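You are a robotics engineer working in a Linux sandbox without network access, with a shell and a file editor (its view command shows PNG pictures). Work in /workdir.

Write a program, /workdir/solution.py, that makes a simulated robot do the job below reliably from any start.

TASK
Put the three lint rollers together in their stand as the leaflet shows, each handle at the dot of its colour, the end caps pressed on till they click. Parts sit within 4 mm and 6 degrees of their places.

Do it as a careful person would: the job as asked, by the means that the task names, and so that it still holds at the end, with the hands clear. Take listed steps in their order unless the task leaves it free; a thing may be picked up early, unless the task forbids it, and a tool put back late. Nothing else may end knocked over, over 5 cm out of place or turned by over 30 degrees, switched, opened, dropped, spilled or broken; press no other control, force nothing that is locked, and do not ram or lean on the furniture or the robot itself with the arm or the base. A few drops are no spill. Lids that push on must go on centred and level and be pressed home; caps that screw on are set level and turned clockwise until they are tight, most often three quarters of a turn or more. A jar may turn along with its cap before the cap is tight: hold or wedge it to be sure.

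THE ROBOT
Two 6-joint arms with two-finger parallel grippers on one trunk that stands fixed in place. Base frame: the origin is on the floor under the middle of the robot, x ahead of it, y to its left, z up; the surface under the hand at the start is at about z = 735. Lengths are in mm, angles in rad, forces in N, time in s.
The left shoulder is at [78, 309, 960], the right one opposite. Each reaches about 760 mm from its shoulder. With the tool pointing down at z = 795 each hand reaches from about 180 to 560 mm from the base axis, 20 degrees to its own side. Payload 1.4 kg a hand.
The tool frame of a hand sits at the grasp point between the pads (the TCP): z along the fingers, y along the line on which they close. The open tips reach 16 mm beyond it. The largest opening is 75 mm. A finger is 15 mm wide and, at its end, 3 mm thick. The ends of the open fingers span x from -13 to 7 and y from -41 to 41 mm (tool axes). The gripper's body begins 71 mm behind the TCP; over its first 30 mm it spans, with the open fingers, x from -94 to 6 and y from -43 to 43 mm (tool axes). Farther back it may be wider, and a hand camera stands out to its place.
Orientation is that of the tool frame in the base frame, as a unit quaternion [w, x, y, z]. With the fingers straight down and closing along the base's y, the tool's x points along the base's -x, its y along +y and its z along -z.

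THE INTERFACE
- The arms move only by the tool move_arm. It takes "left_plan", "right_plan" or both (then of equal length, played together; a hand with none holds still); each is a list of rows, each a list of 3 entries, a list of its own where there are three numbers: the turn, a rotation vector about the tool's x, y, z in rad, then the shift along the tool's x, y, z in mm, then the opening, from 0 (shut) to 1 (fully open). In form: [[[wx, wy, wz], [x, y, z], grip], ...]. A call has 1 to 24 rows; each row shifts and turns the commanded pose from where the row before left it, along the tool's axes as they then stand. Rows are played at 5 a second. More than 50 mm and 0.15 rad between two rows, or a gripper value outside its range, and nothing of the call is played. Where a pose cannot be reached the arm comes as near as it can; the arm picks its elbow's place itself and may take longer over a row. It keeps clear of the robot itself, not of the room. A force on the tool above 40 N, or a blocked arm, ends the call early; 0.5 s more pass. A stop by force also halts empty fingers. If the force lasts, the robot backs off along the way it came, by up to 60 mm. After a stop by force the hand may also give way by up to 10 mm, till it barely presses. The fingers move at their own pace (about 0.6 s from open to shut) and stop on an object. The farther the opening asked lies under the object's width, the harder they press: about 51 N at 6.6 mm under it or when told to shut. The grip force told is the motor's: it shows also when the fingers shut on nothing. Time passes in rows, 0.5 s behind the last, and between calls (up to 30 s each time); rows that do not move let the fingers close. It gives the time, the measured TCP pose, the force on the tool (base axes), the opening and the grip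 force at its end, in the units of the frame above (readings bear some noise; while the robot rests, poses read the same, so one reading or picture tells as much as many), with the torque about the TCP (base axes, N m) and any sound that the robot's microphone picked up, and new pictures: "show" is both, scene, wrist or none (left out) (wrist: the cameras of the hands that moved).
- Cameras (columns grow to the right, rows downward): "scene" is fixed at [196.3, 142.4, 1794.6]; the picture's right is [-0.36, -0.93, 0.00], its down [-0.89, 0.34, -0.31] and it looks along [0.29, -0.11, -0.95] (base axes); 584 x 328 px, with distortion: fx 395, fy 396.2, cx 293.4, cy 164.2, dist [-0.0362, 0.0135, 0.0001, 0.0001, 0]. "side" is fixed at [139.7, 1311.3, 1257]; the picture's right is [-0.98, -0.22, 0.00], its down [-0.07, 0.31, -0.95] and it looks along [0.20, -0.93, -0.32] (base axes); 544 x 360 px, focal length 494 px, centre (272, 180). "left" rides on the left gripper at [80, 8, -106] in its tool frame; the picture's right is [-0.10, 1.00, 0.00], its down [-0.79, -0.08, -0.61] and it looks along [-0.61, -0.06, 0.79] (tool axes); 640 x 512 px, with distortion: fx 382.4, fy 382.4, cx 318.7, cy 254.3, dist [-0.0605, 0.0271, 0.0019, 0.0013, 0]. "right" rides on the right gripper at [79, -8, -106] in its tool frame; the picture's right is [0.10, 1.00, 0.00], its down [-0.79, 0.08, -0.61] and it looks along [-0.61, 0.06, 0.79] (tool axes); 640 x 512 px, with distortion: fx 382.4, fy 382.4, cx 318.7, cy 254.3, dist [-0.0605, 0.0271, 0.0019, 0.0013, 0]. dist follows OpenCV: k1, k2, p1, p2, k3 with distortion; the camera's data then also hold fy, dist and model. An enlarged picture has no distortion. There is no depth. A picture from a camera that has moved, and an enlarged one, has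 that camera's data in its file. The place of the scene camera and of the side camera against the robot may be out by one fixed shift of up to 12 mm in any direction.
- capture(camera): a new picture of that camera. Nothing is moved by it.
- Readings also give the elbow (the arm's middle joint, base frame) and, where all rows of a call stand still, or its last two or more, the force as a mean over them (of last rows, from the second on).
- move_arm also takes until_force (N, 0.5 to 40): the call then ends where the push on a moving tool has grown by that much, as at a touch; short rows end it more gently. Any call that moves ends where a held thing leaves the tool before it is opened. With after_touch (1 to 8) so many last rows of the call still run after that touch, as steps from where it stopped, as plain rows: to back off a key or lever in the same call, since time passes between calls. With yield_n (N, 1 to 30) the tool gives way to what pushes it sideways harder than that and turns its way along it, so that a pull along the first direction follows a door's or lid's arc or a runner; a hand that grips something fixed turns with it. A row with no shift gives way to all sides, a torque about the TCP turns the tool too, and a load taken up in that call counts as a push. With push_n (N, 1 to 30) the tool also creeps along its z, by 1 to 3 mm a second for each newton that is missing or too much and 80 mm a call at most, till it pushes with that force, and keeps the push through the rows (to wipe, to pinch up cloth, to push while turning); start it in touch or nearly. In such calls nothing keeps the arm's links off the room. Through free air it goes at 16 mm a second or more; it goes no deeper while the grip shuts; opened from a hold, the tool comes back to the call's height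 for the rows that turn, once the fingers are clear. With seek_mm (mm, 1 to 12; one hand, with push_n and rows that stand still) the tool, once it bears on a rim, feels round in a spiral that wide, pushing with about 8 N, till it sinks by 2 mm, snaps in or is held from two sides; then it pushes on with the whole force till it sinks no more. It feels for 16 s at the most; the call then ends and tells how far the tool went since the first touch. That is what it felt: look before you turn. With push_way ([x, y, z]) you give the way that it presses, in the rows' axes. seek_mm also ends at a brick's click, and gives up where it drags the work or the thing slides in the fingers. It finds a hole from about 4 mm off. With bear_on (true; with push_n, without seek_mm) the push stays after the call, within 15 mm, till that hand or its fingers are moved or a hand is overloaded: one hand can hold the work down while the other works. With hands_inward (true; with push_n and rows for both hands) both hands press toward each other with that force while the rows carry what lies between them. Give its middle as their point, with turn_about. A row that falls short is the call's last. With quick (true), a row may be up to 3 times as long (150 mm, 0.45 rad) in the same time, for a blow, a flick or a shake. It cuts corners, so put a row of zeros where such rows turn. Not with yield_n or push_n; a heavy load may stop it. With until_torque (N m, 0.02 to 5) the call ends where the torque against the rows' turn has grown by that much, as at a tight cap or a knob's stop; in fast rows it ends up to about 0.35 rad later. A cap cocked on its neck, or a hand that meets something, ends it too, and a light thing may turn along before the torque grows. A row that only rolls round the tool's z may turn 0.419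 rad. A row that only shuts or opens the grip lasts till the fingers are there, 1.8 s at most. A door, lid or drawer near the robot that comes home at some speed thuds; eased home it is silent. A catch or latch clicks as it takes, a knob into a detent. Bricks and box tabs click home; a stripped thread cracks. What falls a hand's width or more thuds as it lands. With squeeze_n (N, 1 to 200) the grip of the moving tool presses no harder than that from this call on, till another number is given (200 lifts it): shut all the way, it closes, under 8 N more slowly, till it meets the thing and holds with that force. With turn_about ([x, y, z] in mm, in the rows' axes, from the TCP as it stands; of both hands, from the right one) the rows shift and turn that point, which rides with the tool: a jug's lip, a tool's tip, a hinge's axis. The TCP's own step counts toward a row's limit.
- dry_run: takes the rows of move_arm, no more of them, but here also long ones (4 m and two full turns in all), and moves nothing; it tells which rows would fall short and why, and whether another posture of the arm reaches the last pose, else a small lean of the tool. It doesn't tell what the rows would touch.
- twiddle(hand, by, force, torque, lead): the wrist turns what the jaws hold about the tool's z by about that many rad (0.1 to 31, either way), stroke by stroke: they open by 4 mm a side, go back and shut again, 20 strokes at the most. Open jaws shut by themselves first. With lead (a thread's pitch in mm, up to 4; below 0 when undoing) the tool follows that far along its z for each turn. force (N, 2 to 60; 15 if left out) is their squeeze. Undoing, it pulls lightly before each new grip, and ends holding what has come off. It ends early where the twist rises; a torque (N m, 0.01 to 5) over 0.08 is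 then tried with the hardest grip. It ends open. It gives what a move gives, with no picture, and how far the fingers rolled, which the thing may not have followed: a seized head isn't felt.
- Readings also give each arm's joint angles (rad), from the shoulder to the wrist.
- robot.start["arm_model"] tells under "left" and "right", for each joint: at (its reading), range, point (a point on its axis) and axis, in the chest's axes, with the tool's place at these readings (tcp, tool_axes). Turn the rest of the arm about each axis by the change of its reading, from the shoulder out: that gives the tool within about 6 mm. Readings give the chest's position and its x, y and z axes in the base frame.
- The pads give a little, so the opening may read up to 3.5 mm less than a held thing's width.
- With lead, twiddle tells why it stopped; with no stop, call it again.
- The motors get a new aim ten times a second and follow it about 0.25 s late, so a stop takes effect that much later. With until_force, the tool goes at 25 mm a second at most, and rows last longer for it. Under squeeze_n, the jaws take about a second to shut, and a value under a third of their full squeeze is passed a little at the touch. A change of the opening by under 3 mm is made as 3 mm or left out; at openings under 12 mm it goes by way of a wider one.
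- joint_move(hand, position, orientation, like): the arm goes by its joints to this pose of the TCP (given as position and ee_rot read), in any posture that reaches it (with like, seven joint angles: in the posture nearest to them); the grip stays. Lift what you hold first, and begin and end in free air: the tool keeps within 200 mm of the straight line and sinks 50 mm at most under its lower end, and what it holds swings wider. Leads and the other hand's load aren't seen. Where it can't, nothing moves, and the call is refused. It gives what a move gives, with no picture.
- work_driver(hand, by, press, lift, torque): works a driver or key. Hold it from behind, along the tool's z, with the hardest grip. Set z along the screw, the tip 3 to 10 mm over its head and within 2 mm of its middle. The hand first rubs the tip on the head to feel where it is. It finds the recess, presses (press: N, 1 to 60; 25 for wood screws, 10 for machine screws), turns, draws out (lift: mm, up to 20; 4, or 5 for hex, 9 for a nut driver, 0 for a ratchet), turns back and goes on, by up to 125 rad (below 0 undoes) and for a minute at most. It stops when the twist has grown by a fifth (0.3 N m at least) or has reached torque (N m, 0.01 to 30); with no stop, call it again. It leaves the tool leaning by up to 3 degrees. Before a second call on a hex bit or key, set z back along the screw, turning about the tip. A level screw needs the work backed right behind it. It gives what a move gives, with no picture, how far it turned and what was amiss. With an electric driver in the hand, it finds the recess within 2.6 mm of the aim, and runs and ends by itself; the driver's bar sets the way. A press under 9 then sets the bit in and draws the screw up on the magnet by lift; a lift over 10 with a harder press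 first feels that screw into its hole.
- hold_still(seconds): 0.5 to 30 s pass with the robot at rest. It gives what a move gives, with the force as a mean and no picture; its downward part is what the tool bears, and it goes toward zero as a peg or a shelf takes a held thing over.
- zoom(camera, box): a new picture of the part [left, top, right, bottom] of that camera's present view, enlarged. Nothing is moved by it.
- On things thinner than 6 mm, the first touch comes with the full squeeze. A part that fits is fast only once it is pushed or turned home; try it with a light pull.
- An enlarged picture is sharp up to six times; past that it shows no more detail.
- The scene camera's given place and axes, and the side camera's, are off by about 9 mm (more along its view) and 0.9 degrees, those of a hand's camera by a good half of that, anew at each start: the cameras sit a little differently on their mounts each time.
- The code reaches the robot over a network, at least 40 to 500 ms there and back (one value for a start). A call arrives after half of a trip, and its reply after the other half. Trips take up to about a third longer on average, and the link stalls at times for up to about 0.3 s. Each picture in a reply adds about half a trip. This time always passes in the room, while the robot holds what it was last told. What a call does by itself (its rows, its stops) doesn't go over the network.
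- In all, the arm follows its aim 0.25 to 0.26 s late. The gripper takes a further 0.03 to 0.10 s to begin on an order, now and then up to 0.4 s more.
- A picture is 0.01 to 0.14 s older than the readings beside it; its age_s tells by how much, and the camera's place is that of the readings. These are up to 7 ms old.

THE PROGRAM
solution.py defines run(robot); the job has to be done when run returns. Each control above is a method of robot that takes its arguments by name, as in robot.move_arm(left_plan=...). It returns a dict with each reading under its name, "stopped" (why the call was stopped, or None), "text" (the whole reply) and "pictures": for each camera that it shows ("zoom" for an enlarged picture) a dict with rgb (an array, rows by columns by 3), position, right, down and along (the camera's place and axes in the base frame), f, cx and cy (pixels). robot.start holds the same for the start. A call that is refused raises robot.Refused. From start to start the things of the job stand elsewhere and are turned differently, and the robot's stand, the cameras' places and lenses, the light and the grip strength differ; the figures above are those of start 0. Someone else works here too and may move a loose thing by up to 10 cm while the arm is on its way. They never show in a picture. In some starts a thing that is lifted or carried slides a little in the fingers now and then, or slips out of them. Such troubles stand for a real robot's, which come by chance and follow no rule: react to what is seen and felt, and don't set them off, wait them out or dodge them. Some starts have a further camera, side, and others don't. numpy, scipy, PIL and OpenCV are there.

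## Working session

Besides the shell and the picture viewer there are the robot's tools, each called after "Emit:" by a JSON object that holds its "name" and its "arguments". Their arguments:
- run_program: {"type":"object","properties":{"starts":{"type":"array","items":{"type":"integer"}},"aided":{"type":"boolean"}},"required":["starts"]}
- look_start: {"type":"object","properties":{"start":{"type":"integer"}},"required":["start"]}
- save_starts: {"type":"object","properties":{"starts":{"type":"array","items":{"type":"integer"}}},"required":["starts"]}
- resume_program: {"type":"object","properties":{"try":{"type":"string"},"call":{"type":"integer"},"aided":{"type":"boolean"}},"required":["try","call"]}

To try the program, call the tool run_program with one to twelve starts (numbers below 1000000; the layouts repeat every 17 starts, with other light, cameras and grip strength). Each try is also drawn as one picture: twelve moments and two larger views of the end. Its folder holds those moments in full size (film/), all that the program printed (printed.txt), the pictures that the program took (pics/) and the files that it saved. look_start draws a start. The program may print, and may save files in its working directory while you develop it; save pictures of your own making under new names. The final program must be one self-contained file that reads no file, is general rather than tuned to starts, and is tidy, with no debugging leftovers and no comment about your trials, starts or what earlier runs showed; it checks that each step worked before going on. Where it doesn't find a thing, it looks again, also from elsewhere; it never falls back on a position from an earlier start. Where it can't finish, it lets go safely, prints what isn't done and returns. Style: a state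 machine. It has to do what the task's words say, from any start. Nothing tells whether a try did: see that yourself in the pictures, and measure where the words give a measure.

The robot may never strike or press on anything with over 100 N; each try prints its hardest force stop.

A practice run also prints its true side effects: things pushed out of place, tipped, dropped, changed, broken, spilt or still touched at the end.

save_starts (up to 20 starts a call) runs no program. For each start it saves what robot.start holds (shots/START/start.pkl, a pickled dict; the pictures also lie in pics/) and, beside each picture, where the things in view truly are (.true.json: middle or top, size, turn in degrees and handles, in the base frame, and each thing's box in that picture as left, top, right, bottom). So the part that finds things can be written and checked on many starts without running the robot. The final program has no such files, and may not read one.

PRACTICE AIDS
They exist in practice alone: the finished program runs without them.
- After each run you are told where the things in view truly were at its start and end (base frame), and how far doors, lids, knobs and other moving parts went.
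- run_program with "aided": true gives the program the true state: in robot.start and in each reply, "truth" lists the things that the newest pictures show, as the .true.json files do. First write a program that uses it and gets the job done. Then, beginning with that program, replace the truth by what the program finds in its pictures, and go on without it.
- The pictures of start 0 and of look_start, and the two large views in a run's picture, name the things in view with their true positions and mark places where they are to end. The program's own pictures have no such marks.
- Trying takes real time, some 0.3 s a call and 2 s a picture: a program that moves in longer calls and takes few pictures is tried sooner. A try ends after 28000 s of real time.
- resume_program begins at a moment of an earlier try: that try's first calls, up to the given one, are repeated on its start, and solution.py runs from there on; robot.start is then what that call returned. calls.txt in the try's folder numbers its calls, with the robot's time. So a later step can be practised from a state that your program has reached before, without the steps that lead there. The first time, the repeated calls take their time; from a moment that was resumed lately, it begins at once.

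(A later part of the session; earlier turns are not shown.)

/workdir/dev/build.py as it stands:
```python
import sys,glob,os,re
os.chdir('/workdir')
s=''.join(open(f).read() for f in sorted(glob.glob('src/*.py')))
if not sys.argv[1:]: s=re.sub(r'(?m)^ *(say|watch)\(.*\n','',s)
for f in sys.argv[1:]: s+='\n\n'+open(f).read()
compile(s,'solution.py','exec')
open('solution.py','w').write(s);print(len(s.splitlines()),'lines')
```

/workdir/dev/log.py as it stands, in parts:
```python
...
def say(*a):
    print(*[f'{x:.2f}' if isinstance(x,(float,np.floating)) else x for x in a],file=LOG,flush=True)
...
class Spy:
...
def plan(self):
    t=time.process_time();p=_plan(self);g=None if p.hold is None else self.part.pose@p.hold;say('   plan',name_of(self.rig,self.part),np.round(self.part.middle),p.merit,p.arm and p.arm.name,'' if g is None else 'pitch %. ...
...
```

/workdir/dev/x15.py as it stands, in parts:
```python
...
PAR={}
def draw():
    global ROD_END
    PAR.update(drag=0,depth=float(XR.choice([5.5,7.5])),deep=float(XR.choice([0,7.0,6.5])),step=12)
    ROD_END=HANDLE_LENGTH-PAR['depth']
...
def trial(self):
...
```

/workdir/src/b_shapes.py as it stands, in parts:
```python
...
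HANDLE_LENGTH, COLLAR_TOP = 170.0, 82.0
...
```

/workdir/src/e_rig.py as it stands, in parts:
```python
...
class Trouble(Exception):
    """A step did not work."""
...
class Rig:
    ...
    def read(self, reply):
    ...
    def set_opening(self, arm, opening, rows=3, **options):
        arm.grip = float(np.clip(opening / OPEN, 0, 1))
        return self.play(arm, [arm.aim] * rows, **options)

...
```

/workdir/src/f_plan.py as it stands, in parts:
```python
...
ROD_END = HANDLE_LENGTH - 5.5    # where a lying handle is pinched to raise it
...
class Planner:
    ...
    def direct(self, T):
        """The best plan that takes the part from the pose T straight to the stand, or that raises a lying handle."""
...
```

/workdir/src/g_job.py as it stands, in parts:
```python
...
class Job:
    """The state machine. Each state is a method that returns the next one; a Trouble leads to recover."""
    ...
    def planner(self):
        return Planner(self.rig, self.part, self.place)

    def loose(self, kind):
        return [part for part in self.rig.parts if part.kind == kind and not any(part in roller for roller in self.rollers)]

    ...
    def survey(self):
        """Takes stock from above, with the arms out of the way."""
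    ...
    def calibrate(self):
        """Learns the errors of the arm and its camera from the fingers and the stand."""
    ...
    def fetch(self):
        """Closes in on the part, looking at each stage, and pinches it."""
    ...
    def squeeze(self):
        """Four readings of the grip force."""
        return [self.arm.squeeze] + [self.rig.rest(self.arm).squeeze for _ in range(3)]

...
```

```bash
cd /workdir; cat > dev/x17.py <<'EOF'
XR=np.random.default_rng()
def pinch(self):
    rig, arm = self.rig, self.arm
    for tries in range(70):
        wide=float(XR.choice([11.5,14,18,24,30])) if tries%3==0 else wide
        rig.set_opening(arm, wide, squeeze_n=200);o=arm.opening
        rig.set_opening(arm, 7.6, rows=5)
        forces = self.squeeze()
        say('PINCH', wide,o, arm.opening, float(np.mean(forces)),float(np.ptp(forces)))
    rig.set_opening(arm,24);raise Trouble('done')
Job.pinch_lightly=pinch
def run(robot):
    global JOB
    try:
        JOB=job=Job(Spy(robot));rig=job.rig
        job.survey();job.arm=rig.arms[0];job.calibrate()
        for part in job.loose('handle'):
            job.part=part;job.socket=0;job.plan=job.planner().direct(job.part.pose)
            if job.plan.arm is not job.arm: continue
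            try: job.fetch()
            except Trouble as t:
                if str(t)=='done': break
    except Exception: say(traceback.format_exc())
SNAP=()
EOF
python3 dev/build.py dev/log.py dev/x17.py
```

```text
2069 lines
```

Emit:
{"name": "run_program", "arguments": {"starts": [1000,1002,1003,1008], "aided": true}}

```text
start 1000: the program ran to its end; ended at 572 s after 393 calls; force stops 0; side effects: none; picture: runs/054_start1000/film.png
truly, at the start (base frame, mm): roller stand middle [393.0, 132.0, 758.0], turned -91.0 degrees; red roller handle middle [372.0, 357.0, 744.0], turned -95.0 degrees; roller spool middle [290.0, 193.0, 774.0], turned 3.0 degrees; sticky refill middle [393.0, -124.0, 772.0], turned 51.0 degrees; yellow roller handle middle [334.0, 421.0, 744.0], turned -89.0 degrees; roller spool middle [207.0, 309.0, 774.0], turned -8.0 degrees; sticky refill middle [288.0, 111.0, 772.0], turned 99.0 degrees; blue roller handle middle [373.0, 283.0, 744.0], turned -90.0 degrees; roller spool middle [227.0, 118.0, 774.0], turned 8.0 degrees; sticky refill middle [521.0, -160.0, 772.0], turned 142.0 degrees; roller end cap middle [329.0, -50.0, 741.0], turned 74.0 degrees; roller end cap middle [186.0, -10.0, 741.0], turned 91.0 degrees; roller end cap middle [318.0, -228.0, 741.0], turned 154.0 degrees; conditioner bottle middle [430.0, -290.0, 774.0], turned -96.0 degrees; pot lid middle [350.0, -300.0, 740.0], turned -90.0 degrees; pot lid middle [275.0, -300.0, 740.0], turned -90.0 degrees
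truly, at the end (base frame, mm): roller stand middle [393.0, 132.0, 758.0], turned -91.0 degrees; red roller handle middle [372.0, 357.0, 744.0], turned -95.0 degrees; roller spool middle [290.0, 193.0, 774.0], turned 3.0 degrees; sticky refill middle [393.0, -124.0, 772.0], turned 51.0 degrees; yellow roller handle middle [334.0, 421.0, 744.0], turned -89.0 degrees; roller spool middle [207.0, 309.0, 774.0], turned -8.0 degrees; sticky refill middle [288.0, 111.0, 772.0], turned 99.0 degrees; blue roller handle middle [372.0, 283.0, 744.0], turned -90.0 degrees; roller spool middle [227.0, 118.0, 774.0], turned 8.0 degrees; sticky refill middle [521.0, -160.0, 772.0], turned 142.0 degrees; roller end cap middle [329.0, -50.0, 741.0], turned 74.0 degrees; roller end cap middle [186.0, -10.0, 741.0], turned 91.0 degrees; roller end cap middle [318.0, -228.0, 741.0], turned 154.0 degrees; lint roller leaflet middle [583.0, 149.0, 868.0], turned -88.0 degrees; toothbrush handle middle [260.0, -660.0, 770.0], turned -90.0 degrees; night cream pot middle [255.0, -513.0, 750.0], turned -90.0 degrees

start 1002: the program ran to its end; ended at 624 s after 392 calls; force stops 0; side effects: none; picture: runs/054_start1002/film.png
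truly, at the start (base frame, mm): roller stand middle [351.0, 170.0, 758.0], turned 85.0 degrees; red roller handle middle [370.0, 405.0, 744.0], turned -86.0 degrees; roller spool middle [201.0, 351.0, 774.0], turned 69.0 degrees; sticky refill middle [259.0, 272.0, 772.0], turned 11.0 degrees; yellow roller handle middle [360.0, 469.0, 744.0], turned -93.0 degrees; roller spool middle [448.0, 83.0, 774.0], turned -94.0 degrees; sticky refill middle [404.0, -138.0, 772.0], turned 16.0 degrees; blue roller handle middle [349.0, 341.0, 744.0], turned -95.0 degrees; roller spool middle [401.0, -5.0, 774.0], turned 180.0 degrees; sticky refill middle [230.0, 152.0, 772.0], turned 84.0 degrees; roller end cap middle [293.0, -5.0, 741.0], turned 157.0 degrees; roller end cap middle [212.0, 41.0, 741.0], turned -164.0 degrees; roller end cap middle [286.0, -144.0, 741.0], turned -161.0 degrees; pot lid middle [275.0, -250.0, 740.0], turned -90.0 degrees; pot lid middle [350.0, -250.0, 740.0], turned -90.0 degrees; conditioner bottle middle [430.0, -240.0, 774.0], turned -96.0 degrees
truly, at the end (base frame, mm): roller stand middle [351.0, 170.0, 758.0], turned 85.0 degrees; red roller handle middle [369.0, 405.0, 744.0], turned -86.0 degrees; roller spool middle [201.0, 351.0, 774.0], turned 69.0 degrees; sticky refill middle [259.0, 272.0, 772.0], turned 11.0 degrees; yellow roller handle middle [360.0, 469.0, 744.0], turned -93.0 degrees; roller spool middle [448.0, 83.0, 774.0], turned -94.0 degrees; sticky refill middle [404.0, -138.0, 772.0], turned 16.0 degrees; blue roller handle middle [349.0, 341.0, 744.0], turned -95.0 degrees; roller spool middle [401.0, -5.0, 774.0], turned 180.0 degrees; sticky refill middle [230.0, 152.0, 772.0], turned 84.0 degrees;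 roller end cap middle [212.0, 41.0, 741.0], turned -164.0 degrees; roller end cap middle [286.0, -144.0, 741.0], turned -161.0 degrees; toothbrush handle middle [260.0, -610.0, 770.0], turned -90.0 degrees; lip balm middle [255.0, -680.0, 766.0], turned -90.0 degrees; night cream pot middle [255.0, -463.0, 750.0], turned -90.0 degrees; lint roller leaflet middle [591.0, 160.0, 868.0], turned -90.0 degrees

start 1003: the program ran to its end; ended at 757 s after 394 calls; force stops 0; side effects: none; picture: runs/054_start1003/film.png
truly, at the start (base frame, mm): roller stand middle [540.0, 132.0, 758.0], turned 100.0 degrees; red roller handle middle [515.0, 408.0, 744.0], turned -90.0 degrees; roller spool middle [437.0, 156.0, 774.0], turned 160.0 degrees; sticky refill middle [397.0, -49.0, 772.0], turned -113.0 degrees; yellow roller handle middle [511.0, 469.0, 744.0], turned -86.0 degrees; roller spool middle [403.0, 247.0, 774.0], turned 26.0 degrees; sticky refill middle [356.0, -175.0, 772.0], turned -139.0 degrees; blue roller handle middle [489.0, 329.0, 744.0], turned -80.0 degrees; roller spool middle [485.0, -71.0, 774.0], turned 125.0 degrees; sticky refill middle [651.0, -181.0, 772.0], turned 52.0 degrees; roller end cap middle [428.0, 74.0, 741.0], turned -88.0 degrees; roller end cap middle [356.0, 47.0, 741.0], turned 1.0 degrees; roller end cap middle [562.0, -148.0, 741.0], turned 170.0 degrees; pot lid middle [425.0, -250.0, 740.0], turned -90.0 degrees; bottle cap middle [425.0, -320.0, 747.0], turned -90.0 degrees; pot lid middle [500.0, -250.0, 740.0], turned -90.0 degrees
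truly, at the end (base frame, mm): roller stand middle [540.0, 132.0, 758.0], turned 100.0 degrees; red roller handle middle [515.0, 408.0, 744.0], turned -90.0 degrees; roller spool middle [437.0, 156.0, 774.0], turned 160.0 degrees; sticky refill middle [397.0, -49.0, 772.0], turned -113.0 degrees; yellow roller handle middle [512.0, 463.0, 744.0], turned -86.0 degrees; roller spool middle [403.0, 247.0, 774.0], turned 26.0 degrees; sticky refill middle [356.0, -175.0, 772.0], turned -139.0 degrees; blue roller handle middle [489.0, 329.0, 744.0], turned -80.0 degrees; roller spool middle [485.0, -71.0, 774.0], turned 125.0 degrees; sticky refill middle [651.0, -181.0, 772.0], turned 52.0 degrees; roller end cap middle [428.0, 74.0, 741.0], turned -88.0 degrees; roller end cap middle [356.0, 47.0, 741.0], turned 1.0 degrees; roller end cap middle [562.0, -148.0, 741.0], turned 170.0 degrees; toothbrush handle middle [410.0, -610.0, 770.0], turned -90.0 degrees; lint roller leaflet middle [723.0, 168.0, 868.0], turned -92.0 degrees; lip balm middle [405.0, -680.0, 766.0], turned -90.0 degrees

start 1008: the program ran to its end; ended at 781 s after 407 calls; force stops 0; side effects: none; picture: runs/054_start1008/film.png
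truly, at the start (base frame, mm): roller stand middle [399.0, 223.0, 758.0], turned -90.0 degrees; red roller handle middle [341.0, 451.0, 744.0], turned -90.0 degrees; roller spool middle [193.0, 484.0, 774.0], turned -105.0 degrees; sticky refill middle [290.0, 278.0, 772.0], turned -137.0 degrees; yellow roller handle middle [322.0, 521.0, 744.0], turned -95.0 degrees; roller spool middle [422.0, -1.0, 774.0], turned -83.0 degrees; sticky refill middle [332.0, 38.0, 772.0], turned 0.0 degrees; blue roller handle middle [319.0, 376.0, 744.0], turned -93.0 degrees; roller spool middle [238.0, 208.0, 774.0], turned -45.0 degrees; sticky refill middle [446.0, -72.0, 772.0], turned -31.0 degrees; roller end cap middle [307.0, 109.0, 741.0], turned -158.0 degrees; roller end cap middle [233.0, 38.0, 741.0], turned -67.0 degrees; roller end cap middle [238.0, -137.0, 741.0], turned -16.0 degrees; pot lid middle [275.0, -200.0, 740.0], turned -90.0 degrees; pot lid middle [350.0, -200.0, 740.0], turned -90.0 degrees; conditioner bottle middle [430.0, -190.0, 774.0], turned -96.0 degrees
truly, at the end (base frame, mm): roller stand middle [399.0, 223.0, 758.0], turned -90.0 degrees; red roller handle middle [392.0, 483.0, 744.0], turned -90.0 degrees; roller spool middle [193.0, 484.0, 774.0], turned -105.0 degrees; sticky refill middle [290.0, 278.0, 772.0], turned -137.0 degrees; yellow roller handle middle [323.0, 522.0, 744.0], turned -94.0 degrees; roller spool middle [422.0, -1.0, 774.0], turned -83.0 degrees; sticky refill middle [332.0, 38.0, 772.0], turned 0.0 degrees; blue roller handle middle [319.0, 376.0, 744.0], turned -93.0 degrees; roller spool middle [238.0, 208.0, 774.0], turned -45.0 degrees; sticky refill middle [446.0, -72.0, 772.0], turned -31.0 degrees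; roller end cap middle [307.0, 109.0, 741.0], turned -158.0 degrees; roller end cap middle [233.0, 38.0, 741.0], turned -67.0 degrees; roller end cap middle [238.0, -137.0, 741.0], turned -16.0 degrees; toothbrush handle middle [260.0, -560.0, 770.0], turned -90.0 degrees; lip balm middle [255.0, -630.0, 766.0], turned -90.0 degrees; night cream pot middle [255.0, -413.0, 750.0], turned -90.0 degrees
```

```bash
cd /workdir && cp tmp/solution_049.py solution.py && python3 dev/build.py && diff solution.py tmp/solution_049.py && echo same; wc -l solution.py; ls runs | tail -8; head -30 runs/054_start1000/dev.txt
```

```text
1873 lines
same
1873 solution.py
052_start1006
052_start1008
052_start1010
053_start1006
054_start1000
054_start1002
054_start1003
054_start1008
#0 t0 SURVEY l [ 256.  103. 1022.] p1 o 75.00 g 0.20 F [ 0.7  0.  -0.3] 
   find stand0 True [403. 125. 758.] [0.98 0.61 0.6  0.48 0.41]
   find leaflet0 True [566. 145. 867.] [0.96 0.96 0.59 0.57 0.57]
   find handle0 True [372. 279. 744.] [0.98 0.96 0.94 0.62 0.58]
   find handle1 True [370. 354. 744.] [0.96 0.94 0.58 0.33 0.  ]
   find handle2 True [331. 416. 744.] [0.94 0.4  0.33 0.  ]
   find spool0 True [207. 302. 774.] [0.98 0.95 0.92 0.4  0.32]
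   find spool1 True [231. 111. 774.] [0.95 0.92 0.42 0.37 0.  ]
   find spool2 True [293. 187. 774.] [0.92 0.42 0.25 0.   0.  ]
   find refill0 True [ 399. -128.  773.] [0.88 0.83 0.81 0.48 0.39]
   find refill1 True [292. 105. 773.] [0.82 0.8  0.48 0.39 0.28]
   find refill2 True [ 528. -162.  772.] [0.82 0.48 0.39 0.27]
   find cap0 True [334. -54. 741.] [0.93 0.93 0.92 0.81 0.79]
   find cap1 True [ 325. -232.  741.] [0.93 0.92 0.81 0.79 0.  ]
   find cap2 True [191. -16. 742.] [0.92 0.81 0.79 0.  ]
#21 t8.4 CALIBRATE l [ 181.  562. 1006.] p15 o 75.00 g 0.10 F [-0.3  0.3  1. ] 
     v24 fingers True [74 1.00 u1.00 s2] [-1.4 -2.9  8.6  0.1  0.3 -0.1]
     v24 stand0 True [252 0.99 u0.95 s1] [-11.7  -8.6 -10.4  -2.4   0.5   1.8]
     v25 handle0 True [77 1.00 u1.00 s1] [ 0.1  0.5 -0.3  0.2  0.   0. ]
     v25 handle1 True [34 0.87 u0.72 s2] [ 0.1  0.1  0.2 -0.2 -0.   0.1]
     v25 refill0 True [144 0.88 u0.67 s0] [ 0.2 -0.   0.1 -0.1 -0.2 -0.1]
     v25 refill1 True [128 0.87 u0.73 s1] [0.  0.1 0.5 0.  0.1 2.8]
     v25 refill2 True [68 0.97 u0.96 s2] [-0.2 -0.  -0.4  0.1 -0.   2.7]
     v25 cap0 True [83 0.97 u0.84 s1] [-0.1 -0.1 -0.1 -0.1 -0.1  2.1]
     v25 cap1 True [87 1.00 u1.00 s1] [ 0.2 -0.  -0.2 -0.1 -0.   1.7]
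     v25 cap2 True [36 1.00 u1.00 s1] [-0.1 -0.1 -0.   0.  -0.1  4.3]
     v28 fingers True [71 0.96 u0.88 s1] [ 0.   0.  -0.2  0.1 -0.1  0.1]
     v28 stand0 True [250 0.98 u0.86 s5] [ 4.3  1.8  2.6  0.4 -0.2 -0.1]
     v29 handle0 True [131 0.93 u0.74 s1] [0.1 0.3 0.  0.1 0.1 0. ]
     v29 handle1 True [101 0.94 u0.85 s1] [-0.  -0.1  0.2  0.1  0.  -0. ]
```

```bash
cd /workdir && cat dev/x17.py && grep -n "def pinch_lightly" -A75 src/g_job.py
```

```text
XR=np.random.default_rng()
def pinch(self):
    rig, arm = self.rig, self.arm
    for tries in range(70):
        wide=float(XR.choice([11.5,14,18,24,30])) if tries%3==0 else wide
        rig.set_opening(arm, wide, squeeze_n=200);o=arm.opening
        rig.set_opening(arm, 7.6, rows=5)
        forces = self.squeeze()
        say('PINCH', wide,o, arm.opening, float(np.mean(forces)),float(np.ptp(forces)))
    rig.set_opening(arm,24);raise Trouble('done')
Job.pinch_lightly=pinch
def run(robot):
    global JOB
    try:
        JOB=job=Job(Spy(robot));rig=job.rig
        job.survey();job.arm=rig.arms[0];job.calibrate()
        for part in job.loose('handle'):
            job.part=part;job.socket=0;job.plan=job.planner().direct(job.part.pose)
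            if job.plan.arm is not job.arm: continue
            try: job.fetch()
            except Trouble as t:
                if str(t)=='done': break
    except Exception: say(traceback.format_exc())
SNAP=()
242:    def pinch_lightly(self):
243-        """Takes the rod's end so lightly that it can turn between the fingers."""
244-        rig, arm = self.rig, self.arm
245-        for tries in range(16):
246-            rig.set_opening(arm, 14, squeeze_n=200)
247-            rig.set_opening(arm, arm.light_gap, rows=5)
248-            forces = self.squeeze()
249-            say('   pinch', arm.light_gap, arm.opening, forces)
250-            if min(forces) > 0.8 and -0.5 < np.mean(forces) - arm.light_force < 0.5 + 0.07 * tries:
251-                return
252-            arm.light_gap += 0.15 * np.sign(np.mean(forces) - arm.light_force)
253-        arm.light_gap = Arm.light_gap
254-        raise Trouble("no light hold on the rod")
255-
256-    def raise_handle(self):
257-        """Lifts the rod's end, so that the handle's weight turns it between the fingers; then grips it and turns it upright."""
258-        rig, arm, part = self.rig, self.arm, self.part
259-        start, hold, way = arm.q, part.T, self.planner().raising(arm, arm.pose, part.pose, 0.05)
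260-        if not way:
261-            self.let_go()
262-            raise Trouble("a handle cannot be raised where it lies")
263-        raising, hanging, standing = way
264-        rig.follow(arm, raising, step=12, rest=1)
265-        part.T = hanging
266-        rig.filter.forget(part.at, part.about(arm.pose @ shift(*PIVOT), (2, 0.5, 2), (1.5, 5, 2)) + spread((0, 0, 3), (0, 0, 4)))
267-        hangs = rig.look(arm, [part])[part] and pitch_of(inv(part.T)) < pitch_of(inv(hanging)) + 16
268-        if not hangs and np.mean(self.squeeze()) > 1.2:
269-            rig.follow(arm, raising[-2::-1] + [start], step=12, rest=1)
270-            part.T, arm.light_force = hold, max(arm.light_force - 0.3, 1.5)
271-            self.let_go()
272-            raise Trouble("a handle did not turn between the fingers")
273-        rig.set_opening(arm, 0, rows=5, squeeze_n=200)
274-        rig.filter.loosen(part.at, part.about(arm.pose @ shift(*PIVOT), (1, 0.5, 1), (1.5, 3, 2)) + spread(0, (0, 0, 3)))
275-        self.plan = self.plan._replace(rest=part.pose)
276-        if not self.holding():
277-            arm.light_force = min(arm.light_force + 0.25, 2.7)
278-        self.check_hold()
279-        rig.follow(arm, standing, step=12, rest=1)
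280-        return self.stand_handle
281-
282-    def stand_handle(self):
283-        """Sees, also from above, how the handle hangs, and corrects that till it would stand by itself."""
284-        rig, arm, part = self.rig, self.arm, self.part
285-        self.look()
286-        for _ in range(3):
287-            rig.filter.loosen(part.at, part.about(arm.pose @ shift(*PIVOT), 0.3, (0.3, 1.5, 0.3)))
288-            rig.see(rig.overview(apply(part.pose, part.shape.points)), rig.scene, part)
289-            watch(rig, part.middle, 3)
290-            rest = resting(part.shape, turn_onto(part.pose[:3, 2], UP) @ part.pose[:3, :3], part.middle[:2])
291-            tools = [shift(z=height) @ rest @ inv(part.T) for height in (10, -2)]
292-            if min(arm.margin(arm.solve(tool)) for tool in tools) < 0.03:
293-                rest = resting(part.shape, part.pose[:3, :3], part.middle[:2])
294-            if angle_between(part.pose[:3, 2], rest[:3, 2]) < 1.5 * DEG:
295-                break
296-            rig.slide(arm, tools[0], step=8, rest=1)
297-        self.plan = self.plan._replace(rest=rest)
298-        return self.release
299-
300-    def lift(self):
301-        """Lifts the part a little, and puts it down again if it has slid far in the fingers."""
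302-        rest, hold = self.part.pose, self.part.T
303-        self.rig.slide(self.arm, shift(z=35) @ self.arm.pose, step=15)
304-        self.look()
305-        if np.linalg.norm((self.part.T - hold)[:3, 3]) > 15 and self.part.upright:
306-            self.plan = self.plan._replace(rest=rest)
307-        return self.bring if self.plan.rest is None else self.set_down
308-
309-    # ---- states: putting
310-
311-    def set_down(self):
312-        """Carries the part to its place on the table, where it can be taken anew."""
313-        self.rig.travel(self.arm, self.arm.reach(shift(z=30) @ self.plan.rest @ inv(self.part.T)))
314-        self.part.failures += 0.5
315-        if self.part.kind == "handle" and self.plan.rest[2, 2] > 0.9:
316-            return self.stand_handle
317-        self.look()
```

```bash
cd /workdir && for s in 1000 1002 1003 1008; do echo == $s; grep PINCH runs/054_start$s/dev.txt | awk '{printf "%s:%.2f/%.1f/%.1f  ", $2,$4,$5,$6; if (NR%9==0) print ""}'; echo; done
```

```text
== 1000
30.00:8.30/0.1/0.1  30.00:7.50/4.0/0.6  30.00:7.70/2.9/0.6  30.00:7.70/2.5/0.7  30.00:7.70/2.2/0.4  30.00:7.70/1.9/1.1  11.50:7.70/2.0/0.7  11.50:7.80/1.7/0.3  11.50:7.80/1.2/0.8  
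14.00:7.80/1.3/0.2  14.00:7.80/1.1/0.4  14.00:7.80/1.1/1.1  24.00:7.80/0.8/0.6  24.00:7.80/0.9/0.4  24.00:7.80/1.1/0.8  18.00:7.80/1.0/0.6  18.00:7.80/1.1/0.5  18.00:7.80/1.1/0.4  
30.00:7.80/1.1/0.7  30.00:7.80/1.1/0.2  30.00:7.80/0.9/0.3  30.00:7.80/1.0/0.3  30.00:7.80/1.3/0.2  30.00:7.80/1.1/0.9  30.00:7.80/1.0/0.7  30.00:7.80/1.3/0.7  30.00:7.80/1.0/0.4  
30.00:7.80/1.1/0.5  30.00:7.80/1.1/0.3  30.00:7.80/1.1/0.8  24.00:7.80/1.1/0.3  24.00:7.80/1.1/0.5  24.00:7.80/0.9/0.7  30.00:7.80/1.1/0.4  30.00:7.80/1.6/0.6  30.00:7.80/1.2/0.8  
24.00:7.80/1.2/0.5  24.00:7.80/1.3/1.0  24.00:7.80/1.1/0.9  30.00:7.80/1.7/0.3  30.00:7.80/1.2/0.4  30.00:7.80/1.4/0.4  18.00:7.80/0.8/0.5  18.00:7.80/0.8/0.5  18.00:7.80/0.6/0.3  
11.50:7.80/0.7/0.9  11.50:7.80/1.1/0.6  11.50:7.80/0.4/0.9  11.50:7.80/1.0/0.3  11.50:7.80/0.7/0.7  11.50:7.80/0.8/0.5  14.00:7.80/0.7/1.0  14.00:7.80/0.9/1.0  14.00:7.80/0.9/0.5  
18.00:7.80/1.0/0.8  18.00:7.80/1.2/0.7  18.00:7.80/1.0/0.8  11.50:7.80/0.9/0.6  11.50:7.80/1.1/0.6  11.50:7.80/1.2/0.8  24.00:7.80/0.9/0.6  24.00:7.80/1.2/0.4  24.00:7.80/0.8/1.1  
24.00:7.80/0.8/0.4  24.00:7.80/1.2/0.5  24.00:7.80/1.1/0.4  24.00:7.80/0.8/0.9  24.00:7.80/1.0/0.4  24.00:7.80/1.0/0.3  24.00:7.80/0.8/0.8  
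== 1002
30.00:8.40/0.1/0.2  30.00:8.40/0.0/0.1  30.00:7.60/3.0/0.2  11.50:7.60/2.6/0.2  11.50:7.80/2.2/0.6  11.50:7.80/2.1/0.7  14.00:7.80/2.1/0.3  14.00:7.80/1.8/0.5  14.00:7.80/1.5/0.8  
30.00:7.80/1.3/0.7  30.00:7.80/1.2/0.3  30.00:7.80/1.1/1.2  24.00:7.80/1.3/0.5  24.00:7.80/1.1/0.6  24.00:8.00/0.9/0.3  30.00:8.00/1.1/0.6  30.00:8.00/1.0/0.3  30.00:7.80/0.8/0.9  
14.00:7.80/0.7/0.5  14.00:7.80/0.8/0.8  14.00:7.80/0.8/0.3  30.00:7.80/1.1/0.5  30.00:7.80/1.0/0.2  30.00:7.80/0.9/0.7  18.00:7.80/0.8/0.7  18.00:7.80/1.1/0.2  18.00:7.80/0.9/0.5  
14.00:7.80/0.9/1.2  14.00:7.80/1.0/0.8  14.00:7.80/1.0/1.1  24.00:7.80/1.1/1.1  24.00:7.80/1.0/1.0  24.00:7.80/1.2/0.5  14.00:7.80/0.8/0.4  14.00:7.80/1.0/0.3  14.00:7.80/1.1/0.7  
14.00:7.80/0.9/0.4  14.00:7.80/1.1/0.6  14.00:7.80/1.2/0.5  18.00:7.80/1.4/0.7  18.00:7.80/1.1/0.6  18.00:7.80/1.1/0.5  30.00:7.80/1.4/0.6  30.00:7.80/0.9/0.6  30.00:7.80/1.2/0.6  
30.00:7.80/0.8/0.5  30.00:7.80/1.2/0.9  30.00:7.80/0.9/1.0  14.00:7.80/1.3/0.5  14.00:7.80/1.2/0.9  14.00:7.80/1.1/0.5  11.50:7.80/1.1/0.9  11.50:7.80/1.3/0.5  11.50:7.80/1.3/0.5  
11.50:7.80/1.0/0.7  11.50:7.80/1.3/0.5  11.50:7.80/1.0/0.8  14.00:7.80/1.2/0.9  14.00:7.80/1.2/0.3  14.00:7.80/1.0/0.5  14.00:7.80/1.2/0.5  14.00:7.80/1.1/0.4  14.00:7.80/1.3/0.6  
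30.00:7.80/1.4/0.5  30.00:7.80/1.3/0.7  30.00:7.80/1.1/1.0  11.50:7.80/1.1/0.7  11.50:7.80/0.9/0.6  11.50:7.80/1.4/0.9  14.00:7.80/0.8/0.8  
== 1003
30.00:7.40/2.9/0.5  30.00:7.80/2.6/0.5  30.00:7.80/2.1/0.6  11.50:7.80/1.8/0.4  11.50:7.80/1.4/0.4  11.50:7.80/1.4/0.7  18.00:7.80/1.2/0.5  18.00:7.80/0.9/0.3  18.00:7.80/0.6/0.3  
18.00:7.80/1.1/0.7  18.00:7.80/1.4/0.4  18.00:7.80/1.1/0.7  24.00:7.80/0.8/0.8  24.00:7.80/1.0/1.1  24.00:7.80/0.9/0.4  30.00:7.80/0.9/0.5  30.00:7.80/1.0/0.9  30.00:7.80/0.6/0.8  
24.00:7.80/1.0/0.3  24.00:7.80/0.6/0.7  24.00:7.80/0.8/0.7  11.50:7.80/0.8/0.9  11.50:7.80/1.1/0.7  11.50:7.80/0.8/0.9  11.50:7.80/0.9/0.5  11.50:7.80/0.7/0.5  11.50:7.80/0.7/0.8  
30.00:7.80/0.9/0.6  30.00:7.80/0.7/0.7  30.00:7.80/0.7/1.3  18.00:7.80/0.6/0.7  18.00:7.80/0.9/0.6  18.00:7.80/0.8/0.9  14.00:7.80/0.5/0.5  14.00:7.80/0.6/0.4  14.00:7.80/0.5/0.7  
11.50:7.80/0.6/0.7  11.50:7.80/0.6/0.5  11.50:7.80/0.9/0.6  14.00:7.80/0.6/0.5  14.00:7.80/0.6/0.8  14.00:7.80/0.9/0.2  18.00:7.80/0.7/0.8  18.00:7.80/0.6/0.5  18.00:7.80/0.8/0.6  
18.00:7.80/1.1/0.3  18.00:7.80/1.5/0.9  18.00:7.80/1.8/0.2  11.50:7.80/1.8/0.4  11.50:7.80/1.9/0.8  11.50:7.80/2.2/0.6  11.50:7.80/2.2/0.8  11.50:7.80/2.4/0.8  11.50:7.80/1.9/0.2  
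11.50:7.80/1.6/0.7  11.50:7.80/1.4/1.0  11.50:7.80/1.3/0.6  24.00:7.80/1.0/0.9  24.00:7.80/1.1/1.1  24.00:7.80/0.7/0.5  30.00:7.80/1.1/0.5  30.00:7.80/0.5/1.0  30.00:7.80/0.9/0.6  
24.00:7.80/0.8/1.0  24.00:7.80/1.9/0.7  24.00:7.80/1.1/0.3  11.50:7.80/0.9/0.7  11.50:7.80/0.8/0.5  11.50:7.80/0.8/0.2  14.00:7.80/0.6/0.5  
== 1008
11.50:7.50/3.7/0.8  11.50:7.60/3.2/0.7  11.50:7.60/2.9/1.0  30.00:7.60/2.1/0.7  30.00:7.60/2.3/0.2  30.00:7.60/2.0/0.7  30.00:7.60/2.1/0.9  30.00:7.80/1.5/1.1  30.00:7.80/1.4/0.5  
30.00:7.80/1.3/0.7  30.00:7.80/1.3/0.6  30.00:7.80/1.3/0.4  18.00:7.80/0.9/0.7  18.00:7.80/0.9/0.4  18.00:7.80/1.1/0.3  11.50:7.80/0.8/1.0  11.50:7.80/1.0/0.6  11.50:7.80/0.7/0.4  
30.00:7.80/1.0/0.5  30.00:7.80/0.8/1.0  30.00:7.80/0.9/0.5  14.00:7.80/0.8/0.7  14.00:7.80/1.0/0.6  14.00:7.80/1.1/0.5  30.00:7.80/1.1/1.4  30.00:7.80/1.1/0.2  30.00:7.80/1.3/0.8  
30.00:7.80/1.1/0.9  30.00:7.80/1.1/0.4  30.00:7.80/1.0/0.9  30.00:7.80/1.1/0.7  30.00:7.80/0.9/0.9  30.00:7.80/1.1/2.0  11.50:7.80/1.0/1.1  11.50:7.80/0.9/0.9  11.50:7.80/1.1/0.3  
24.00:7.80/1.2/0.3  24.00:7.80/1.1/0.7  24.00:7.80/0.9/0.6  18.00:7.80/1.2/0.6  18.00:7.80/1.4/0.5  18.00:7.80/0.9/0.8  18.00:7.80/1.4/0.9  18.00:7.80/1.0/0.6  18.00:7.80/1.0/0.2  
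11.50:7.80/1.0/0.6  11.50:7.80/1.2/0.3  11.50:7.80/1.2/1.4  18.00:7.80/1.1/0.3  18.00:7.80/1.1/0.3  18.00:7.80/1.1/1.0  30.00:7.80/1.2/0.6  30.00:7.80/1.1/1.3  30.00:7.80/1.2/0.3  
14.00:7.80/1.1/1.1  14.00:7.80/1.3/0.8  14.00:7.80/1.1/0.3  24.00:7.80/1.2/0.8  24.00:7.80/0.8/0.3  24.00:7.80/0.9/0.8  11.50:7.80/0.9/0.2  11.50:7.80/0.7/0.4  11.50:7.80/1.3/0.5  
24.00:7.80/0.9/1.0  24.00:7.80/1.0/0.8  24.00:7.80/1.3/0.9  14.00:7.80/1.3/0.7  14.00:7.80/1.1/0.4  14.00:7.80/1.0/0.4  24.00:7.80/1.0/0.4  
```

```bash
cd /workdir && cat dev/x15.py; echo ------; cat tmp/t29.py; echo -----; grep -n "light_" src/*.py; grep -n "def squeeze" -A12 src/g_job.py; grep -n "def set_opening" -A14 src/e_rig.py; grep -n "def fetch" -A45 src/g_job.py; grep PINCH runs/053_start1006/dev.txt | head -60
```

```text
# experiment: raise handles again and again with varied parameters, laying them back each time
import json as _json
XR=np.random.default_rng()
PAR={}
def draw():
    global ROD_END
    PAR.update(drag=0,depth=float(XR.choice([5.5,7.5])),deep=float(XR.choice([0,7.0,6.5])),step=12)
    ROD_END=HANDLE_LENGTH-PAR['depth']
def raising(self, arm, tool, T, margin):
    butt, pivot, rod = apply(T, (0, 0, 5)) - 4 * UP, apply(tool, PIVOT), unit(T[:3, 2] * (1, 1, 0))
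    across, pitch = np.cross(rod, UP), np.arcsin(tool[:3, 2] @ rod) / DEG
    options = itertools.product(range(-10, 25, 5), range(0,150,30), (40, 46, 52)) if tool[:3, 0] @ rod < 0 else []
    for last, drag, lean in sorted(options, key=lambda option: np.dot(option, (8, 1, 6))):
        rise, ways = (last + 90 - lean) * DEG, []
        for k in np.linspace(0.1, 1, 7):
            raised = shift(*(butt - k * (5 * rise + drag) * rod)) @ pose(rot(across * k * rise)) @ shift(*-butt)
            tilted = rot(across * k * k * (last - pitch) * DEG) @ tool[:3, :3]
            ways.append((pose(tilted, apply(raised, pivot)) @ inv(shift(*PIVOT)), raised @ T))
        hand, handle = ways[-1]
        path = self.path(arm, ways, margin)
        if path:
            PAR.update(drag=drag,last=last,lean=lean,pitch=round(pitch))
            return path[:7], inv(hand) @ handle, None
    return None
Planner.raising=raising
def pinch(self):
    rig, arm = self.rig, self.arm
    gap,firm=7.6,PAR['deep']
    for tries in range(12):
        if firm:
            rig.set_opening(arm, 14, squeeze_n=200)
            rig.set_opening(arm, firm, rows=5)
            say('   pinch firm',firm,arm.opening,arm.squeeze)
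        rig.set_opening(arm, 14, squeeze_n=200)
        rig.set_opening(arm, gap, rows=5)
        forces = self.squeeze();F=np.mean(forces)
        say('   pinch', gap, arm.opening, forces)
        PAR.update(F=round(float(F),2),gap=round(gap,2),o=arm.opening,tries=tries)
        if 0.7<F<2.3 and arm.opening<gap+0.45: return
        gap,firm=(gap+0.15,0) if F>=2.3 else (7.6,PAR['deep'] or 7.0)
    raise Trouble("no light hold on the rod")
Job.pinch_lightly=pinch
def trial(self):
    rig, arm, part = self.rig, self.arm, self.part
    start, hold, way = arm.q, part.T, self.planner().raising(arm, arm.pose, part.pose, 0.05)
    if not way: self.let_go();return
    raising, hanging, _ = way
    PAR['end0']=apply(hold,(0,0,HANDLE_LENGTH)).round(1).tolist();n=rig.robot.n
    stop=rig.follow(arm, raising, step=PAR['step'], rest=1)
    part.T = hanging
    rig.filter.forget(part.at, part.about(arm.pose @ shift(*PIVOT), (3, 0.5, 3), (1.5, 7, 2)) + spread((0, 0, 3), (0, 0, 4)))
    seen=rig.look(arm, [part])[part];F=float(np.mean(self.squeeze()))
    true=min((t for t in (rig.robot.truth['things'] if isinstance(rig.robot.truth,dict) else rig.robot.truth) if 'roller handle' in t['name']),key=lambda t:np.linalg.norm(t['centre']-part.middle))
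    say('TRIAL',_json.dumps(dict(PAR,n=n,seen=seen,F2=round(F,2),stop=bool(stop),a=round(pitch_of(inv(part.T)),1),end=apply(part.T,(0,0,HANDLE_LENGTH)).round(1).tolist(),zt=true['centre'][2],zm=round(part.middle[2],1))))
    if F<0.3 and true['centre'][2]<750: 
        rig.filter.attach(part, rig.world);arm.held=None;part.lost=True;rig.back_off(arm,30*UP);raise Trouble('slip')
    rig.follow(arm, raising[-2::-1] + [start], step=12, rest=1)
    part.T = hold
    self.let_go()
    part.T=resting(part.shape,part.T[:3,:3],part.middle[:2]);rig.filter.forget(part.at, part.on_table(8, 5))
def run(robot):
    global JOB
    try:
        pickle.dump(robot.start,open('first.pkl','wb'));JOB=job=Job(Spy(robot));rig=job.rig
        draw();job.survey();job.arm=rig.arms[0];job.calibrate();done=0
        for k in range(60):
            if done>=24: break
            draw();hs=[p for p in job.loose('handle') if not p.lost]
            job.part=hs[k%len(hs)];job.socket=0
            pl=job.planner();job.plan=pl.direct(job.part.pose)
            if job.plan.arm is not job.arm: continue
            try:
                job.fetch();trial(job);done+=1
            except Trouble as t:
                say('!!!!',t);done+=1
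                try:
                    if job.arm.opening<15: rig.set_opening(job.arm,24)
                    rig.back_off(job.arm,40*UP);job.survey()
                except Trouble as t: say('!!!!',t)
            job.part.failures=0
    except Exception: say(traceback.format_exc())
    flush()
SNAP=()
------
import glob,sys,re,numpy as np
for f in sorted(sum((glob.glob(f'runs/{p}*/dev.txt') for p in sys.argv[1:]),[])):
    seq=[]
    for l in open(f):
        if l.startswith('   pinch firm'): w=l.split();seq.append(f'<{w[2]} o{w[3]} {float(w[4]):.0f}>')
        elif l.startswith('   pinch'): w=l.split();F=eval(l[l.index('['):]);seq.append(f'{w[1]}:{float(w[2]):.1f}:{np.mean(F):.1f}')
        elif l.startswith('TRIAL') or 'TROUBLE no light' in l:
            if 'no light' in l or len(seq)>9: print(f.split('/')[1][9:],'FAIL' if 'no light' in l else 'ok',' '.join(seq))
            seq=[]
-----
src/d_model.py:84:    light_gap, light_force = 7.7, 2.0    # the opening to ask for, and the grip force, at which the fingers barely hold a rod
src/g_job.py:247:            rig.set_opening(arm, arm.light_gap, rows=5)
src/g_job.py:249:            say('   pinch', arm.light_gap, arm.opening, forces)
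src/g_job.py:250:            if min(forces) > 0.8 and -0.5 < np.mean(forces) - arm.light_force < 0.5 + 0.07 * tries:
src/g_job.py:252:            arm.light_gap += 0.15 * np.sign(np.mean(forces) - arm.light_force)
src/g_job.py:253:        arm.light_gap = Arm.light_gap
src/g_job.py:270:            part.T, arm.light_force = hold, max(arm.light_force - 0.3, 1.5)
src/g_job.py:277:            arm.light_force = min(arm.light_force + 0.25, 2.7)
238:    def squeeze(self):
239-        """Four readings of the grip force."""
240-        return [self.arm.squeeze] + [self.rig.rest(self.arm).squeeze for _ in range(3)]
241-
242-    def pinch_lightly(self):
243-        """Takes the rod's end so lightly that it can turn between the fingers."""
244-        rig, arm = self.rig, self.arm
245-        for tries in range(16):
246-            rig.set_opening(arm, 14, squeeze_n=200)
247-            rig.set_opening(arm, arm.light_gap, rows=5)
248-            forces = self.squeeze()
249-            say('   pinch', arm.light_gap, arm.opening, forces)
250-            if min(forces) > 0.8 and -0.5 < np.mean(forces) - arm.light_force < 0.5 + 0.07 * tries:
130:    def set_opening(self, arm, opening, rows=3, **options):
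131-        arm.grip = float(np.clip(opening / OPEN, 0, 1))
132-        return self.play(arm, [arm.aim] * rows, **options)
133-
134-    def rest(self, arm):
135-        self.read(self.robot.hold_still(seconds=0.5))
136-        return arm
137-
138-    def obstacles(self, *without):
139-        parts = [part for part in self.parts if not (part.lost or part in without or part.parent in self.arms)]
140-        return np.vstack([TRUNK.cloud] + [apply(part.pose, part.shape.cloud) for part in parts])
141-
142-    @staticmethod
143-    def clearance(cloud, T, shape):
144-        """The gap between a shape at the pose T and the table or these points."""
197:    def fetch(self):
198-        """Closes in on the part, looking at each stage, and pinches it."""
199-        rig, arm, part, kind = self.rig, self.arm, self.part, self.kind
200-        hold, axis = self.plan.hold, part.pose[:3, 2]
201-        low = apply(part.pose @ hold, TIP)[2] < TABLE + 25
202-        pad = TIP if low else PAD
203-
204-        def confirm(others=(), **options):
205-            if rig.look(arm, [part, *others], **options)[part] is False:
206-                rig.miss(part)
207-                raise Trouble(f"a {part.kind} is not where it was")
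208-            if part.pose[:3, 2] @ axis < 0:
209-                raise Trouble(f"a {part.kind} lies the other way round")
210-
211-        arm.grip = self.plan.opening / OPEN
212-        if not part.upright and rig.vantage(arm, part.middle, 280):
213-            confirm(other for other in self.loose("handle") if other is not part)
214-        rig.travel(arm, arm.reach(part.pose @ hold @ shift(z=-65)))
215-        confirm(fingers=True)
216-        rig.slide(arm, part.pose @ hold @ shift(z=-25), step=15)
217-        confirm(still=not part.upright)    # the fingers' shadow across a rod looks like its end
218-        rig.slide(arm, shift(z=3 * low) @ part.pose @ hold, step=5)
219-        for _ in range(3):
220-            target = apply(part.pose @ hold, pad)
221-            rig.settle(arm, pad, target, (1.5, 1.5, 1.2) if low else (2.5, 2.5, 4))
222-            confirm(still=not part.upright)
223-            if np.linalg.norm(apply(part.pose @ hold, pad) - target) < 1.5:
224-                break
225-        pivoting = not part.upright and self.plan.rest is None
226-        if pivoting:
227-            self.pinch_lightly()
228-        else:
229-            rig.set_opening(arm, 0, rows=6, squeeze_n=kind.squeeze)
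230-        if not -4 < arm.opening - kind.width < 3:
231-            raise Trouble(f"the fingers did not close on the {part.kind}")
232-        rig.filter.attach(part, arm)
233-        arm.held, self.clicked, self.attempts = part, False, 0
234-        part.T = shift(y=-apply(part.T, apply(hold, pad) * UP)[1]) @ part.T
235-        rig.filter.loosen(part.at, part.about(arm.pose, (1, 0.5, 1), (1.5, 1, 2)))
236-        return self.raise_handle if pivoting else self.lift
237-
238-    def squeeze(self):
239-        """Four readings of the grip force."""
240-        return [self.arm.squeeze] + [self.rig.rest(self.arm).squeeze for _ in range(3)]
241-
242-    def pinch_lightly(self):
```

```bash
cd /workdir && grep -n "ROD_END\|^PIVOT" src/*.py && python3 - <<'E'
s=open('dev/x15.py').read()
a=s.index('def draw():'); b=s.index('def trial(self):')
new='''def draw():
    PAR.update(drag=0,depth=round(HANDLE_LENGTH-ROD_END,1),deep=0,step=12,last=0,lean=0,pitch=0)
def pinch(self):
    rig, arm = self.rig, self.arm
    gap=7.6
    for tries in range(1,31):
        rig.set_opening(arm, 14, squeeze_n=200)
        rig.set_opening(arm, gap, rows=5)
        forces = self.squeeze();F=np.mean(forces)
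        say('   pinch', gap, arm.opening, forces)
        PAR.update(F=round(float(F),2),gap=round(gap,2),o=arm.opening,tries=tries)
        if 0.75<F<2.1 and arm.opening<gap+0.45: return
        if tries%5==0: gap+=0.06*np.sign(F-1.5)
    raise Trouble("no light hold on the rod")
Job.pinch_lightly=pinch
'''
open('dev/x18.py','w').write(s[:a]+new+s[b:])
E
python3 dev/build.py dev/log.py dev/x18.py; cat tmp/t28.py; ls tmp/resume 2>/dev/null
```

```text
src/f_plan.py:14:ROD_END = HANDLE_LENGTH - 5.5    # where a lying handle is pinched to raise it
src/f_plan.py:134:        grasps = self.grasps(T, ROD_END) if self.part.kind == "handle" else []
2105 lines
exec(open('tmp/t26.py').read().split("if __name__")[0])
for d in R: d['slip']=d['F2']<0.5 and d['zt']<750
for k in ('gap','deep','depth','drag','last','run'): tab(k,lambda d:d[k])
tab('F',lambda d:round(d['F']*4)/4)
for d in R:
    if d['slip'] or not d['seen'] or d['a']-d['lean']>16: print(d['run'],d['n'],{k:d[k] for k in('drag','depth','deep','last','lean','pitch','F','F2','gap','o','end0','stop','seen','a','zt')})
tmp/resume
```

```bash
cd /workdir && cat tmp/resume; grep -n "resume" dev/log.py; cat tmp/t26.py
```

```text
/workdir/runs/047_start54/job0586_recover.pkl
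119:    """resume: /workdir/tmp/resume names a job pickle"""
120:    path=open('/workdir/tmp/resume').read().strip();spy=Spy(robot);base=os.path.basename(path)
import glob,json,sys,numpy as np
R=[]
for f in sorted(sum((glob.glob(f'runs/{p}*/dev.txt') for p in sys.argv[1:]),[])):
    for l in open(f):
        if l.startswith('TRIAL'):
            d=json.loads(l[6:]);d['run']=f.split('/')[1];d['slip']=d['zt']<750;R.append(d)
print(len(R),'slips',sum(d['slip'] for d in R))
def tab(name,key):
    print(name)
    for v in sorted({key(d) for d in R}):
        r=[d for d in R if key(d)==v];ok=[d for d in r if not d['slip'] and d['seen']]
        e=np.array([d['end'] for d in ok]) if ok else np.zeros((1,3))
        print('  ',v,len(r),'slip',sum(d['slip'] for d in r),'under',sum((not d['slip']) and (not d['seen'] or d['a']-d['lean']>16) for d in r),'a-lean %.1f'%np.median([d['a']-d['lean'] for d in ok] or [0]),'end',e.mean(0).round(1),e.std(0).round(1),'tries %.1f'%np.mean([d['tries']+1 for d in r]))
if __name__=='__main__':
    for k in [k for k in ('drag','depth','step','deep','last','run') if k in R[0]]: tab(k,lambda d:d[k])
    tab('F',lambda d:round(d['F']*4)/4)
    tab('depth,drag',lambda d:(d['depth'],d['drag']))
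    for d in R:
        if d['slip']: print(d['run'],d['n'],{k:d[k] for k in('drag','depth','step','last','lean','pitch','F','o','end0','stop')})
```

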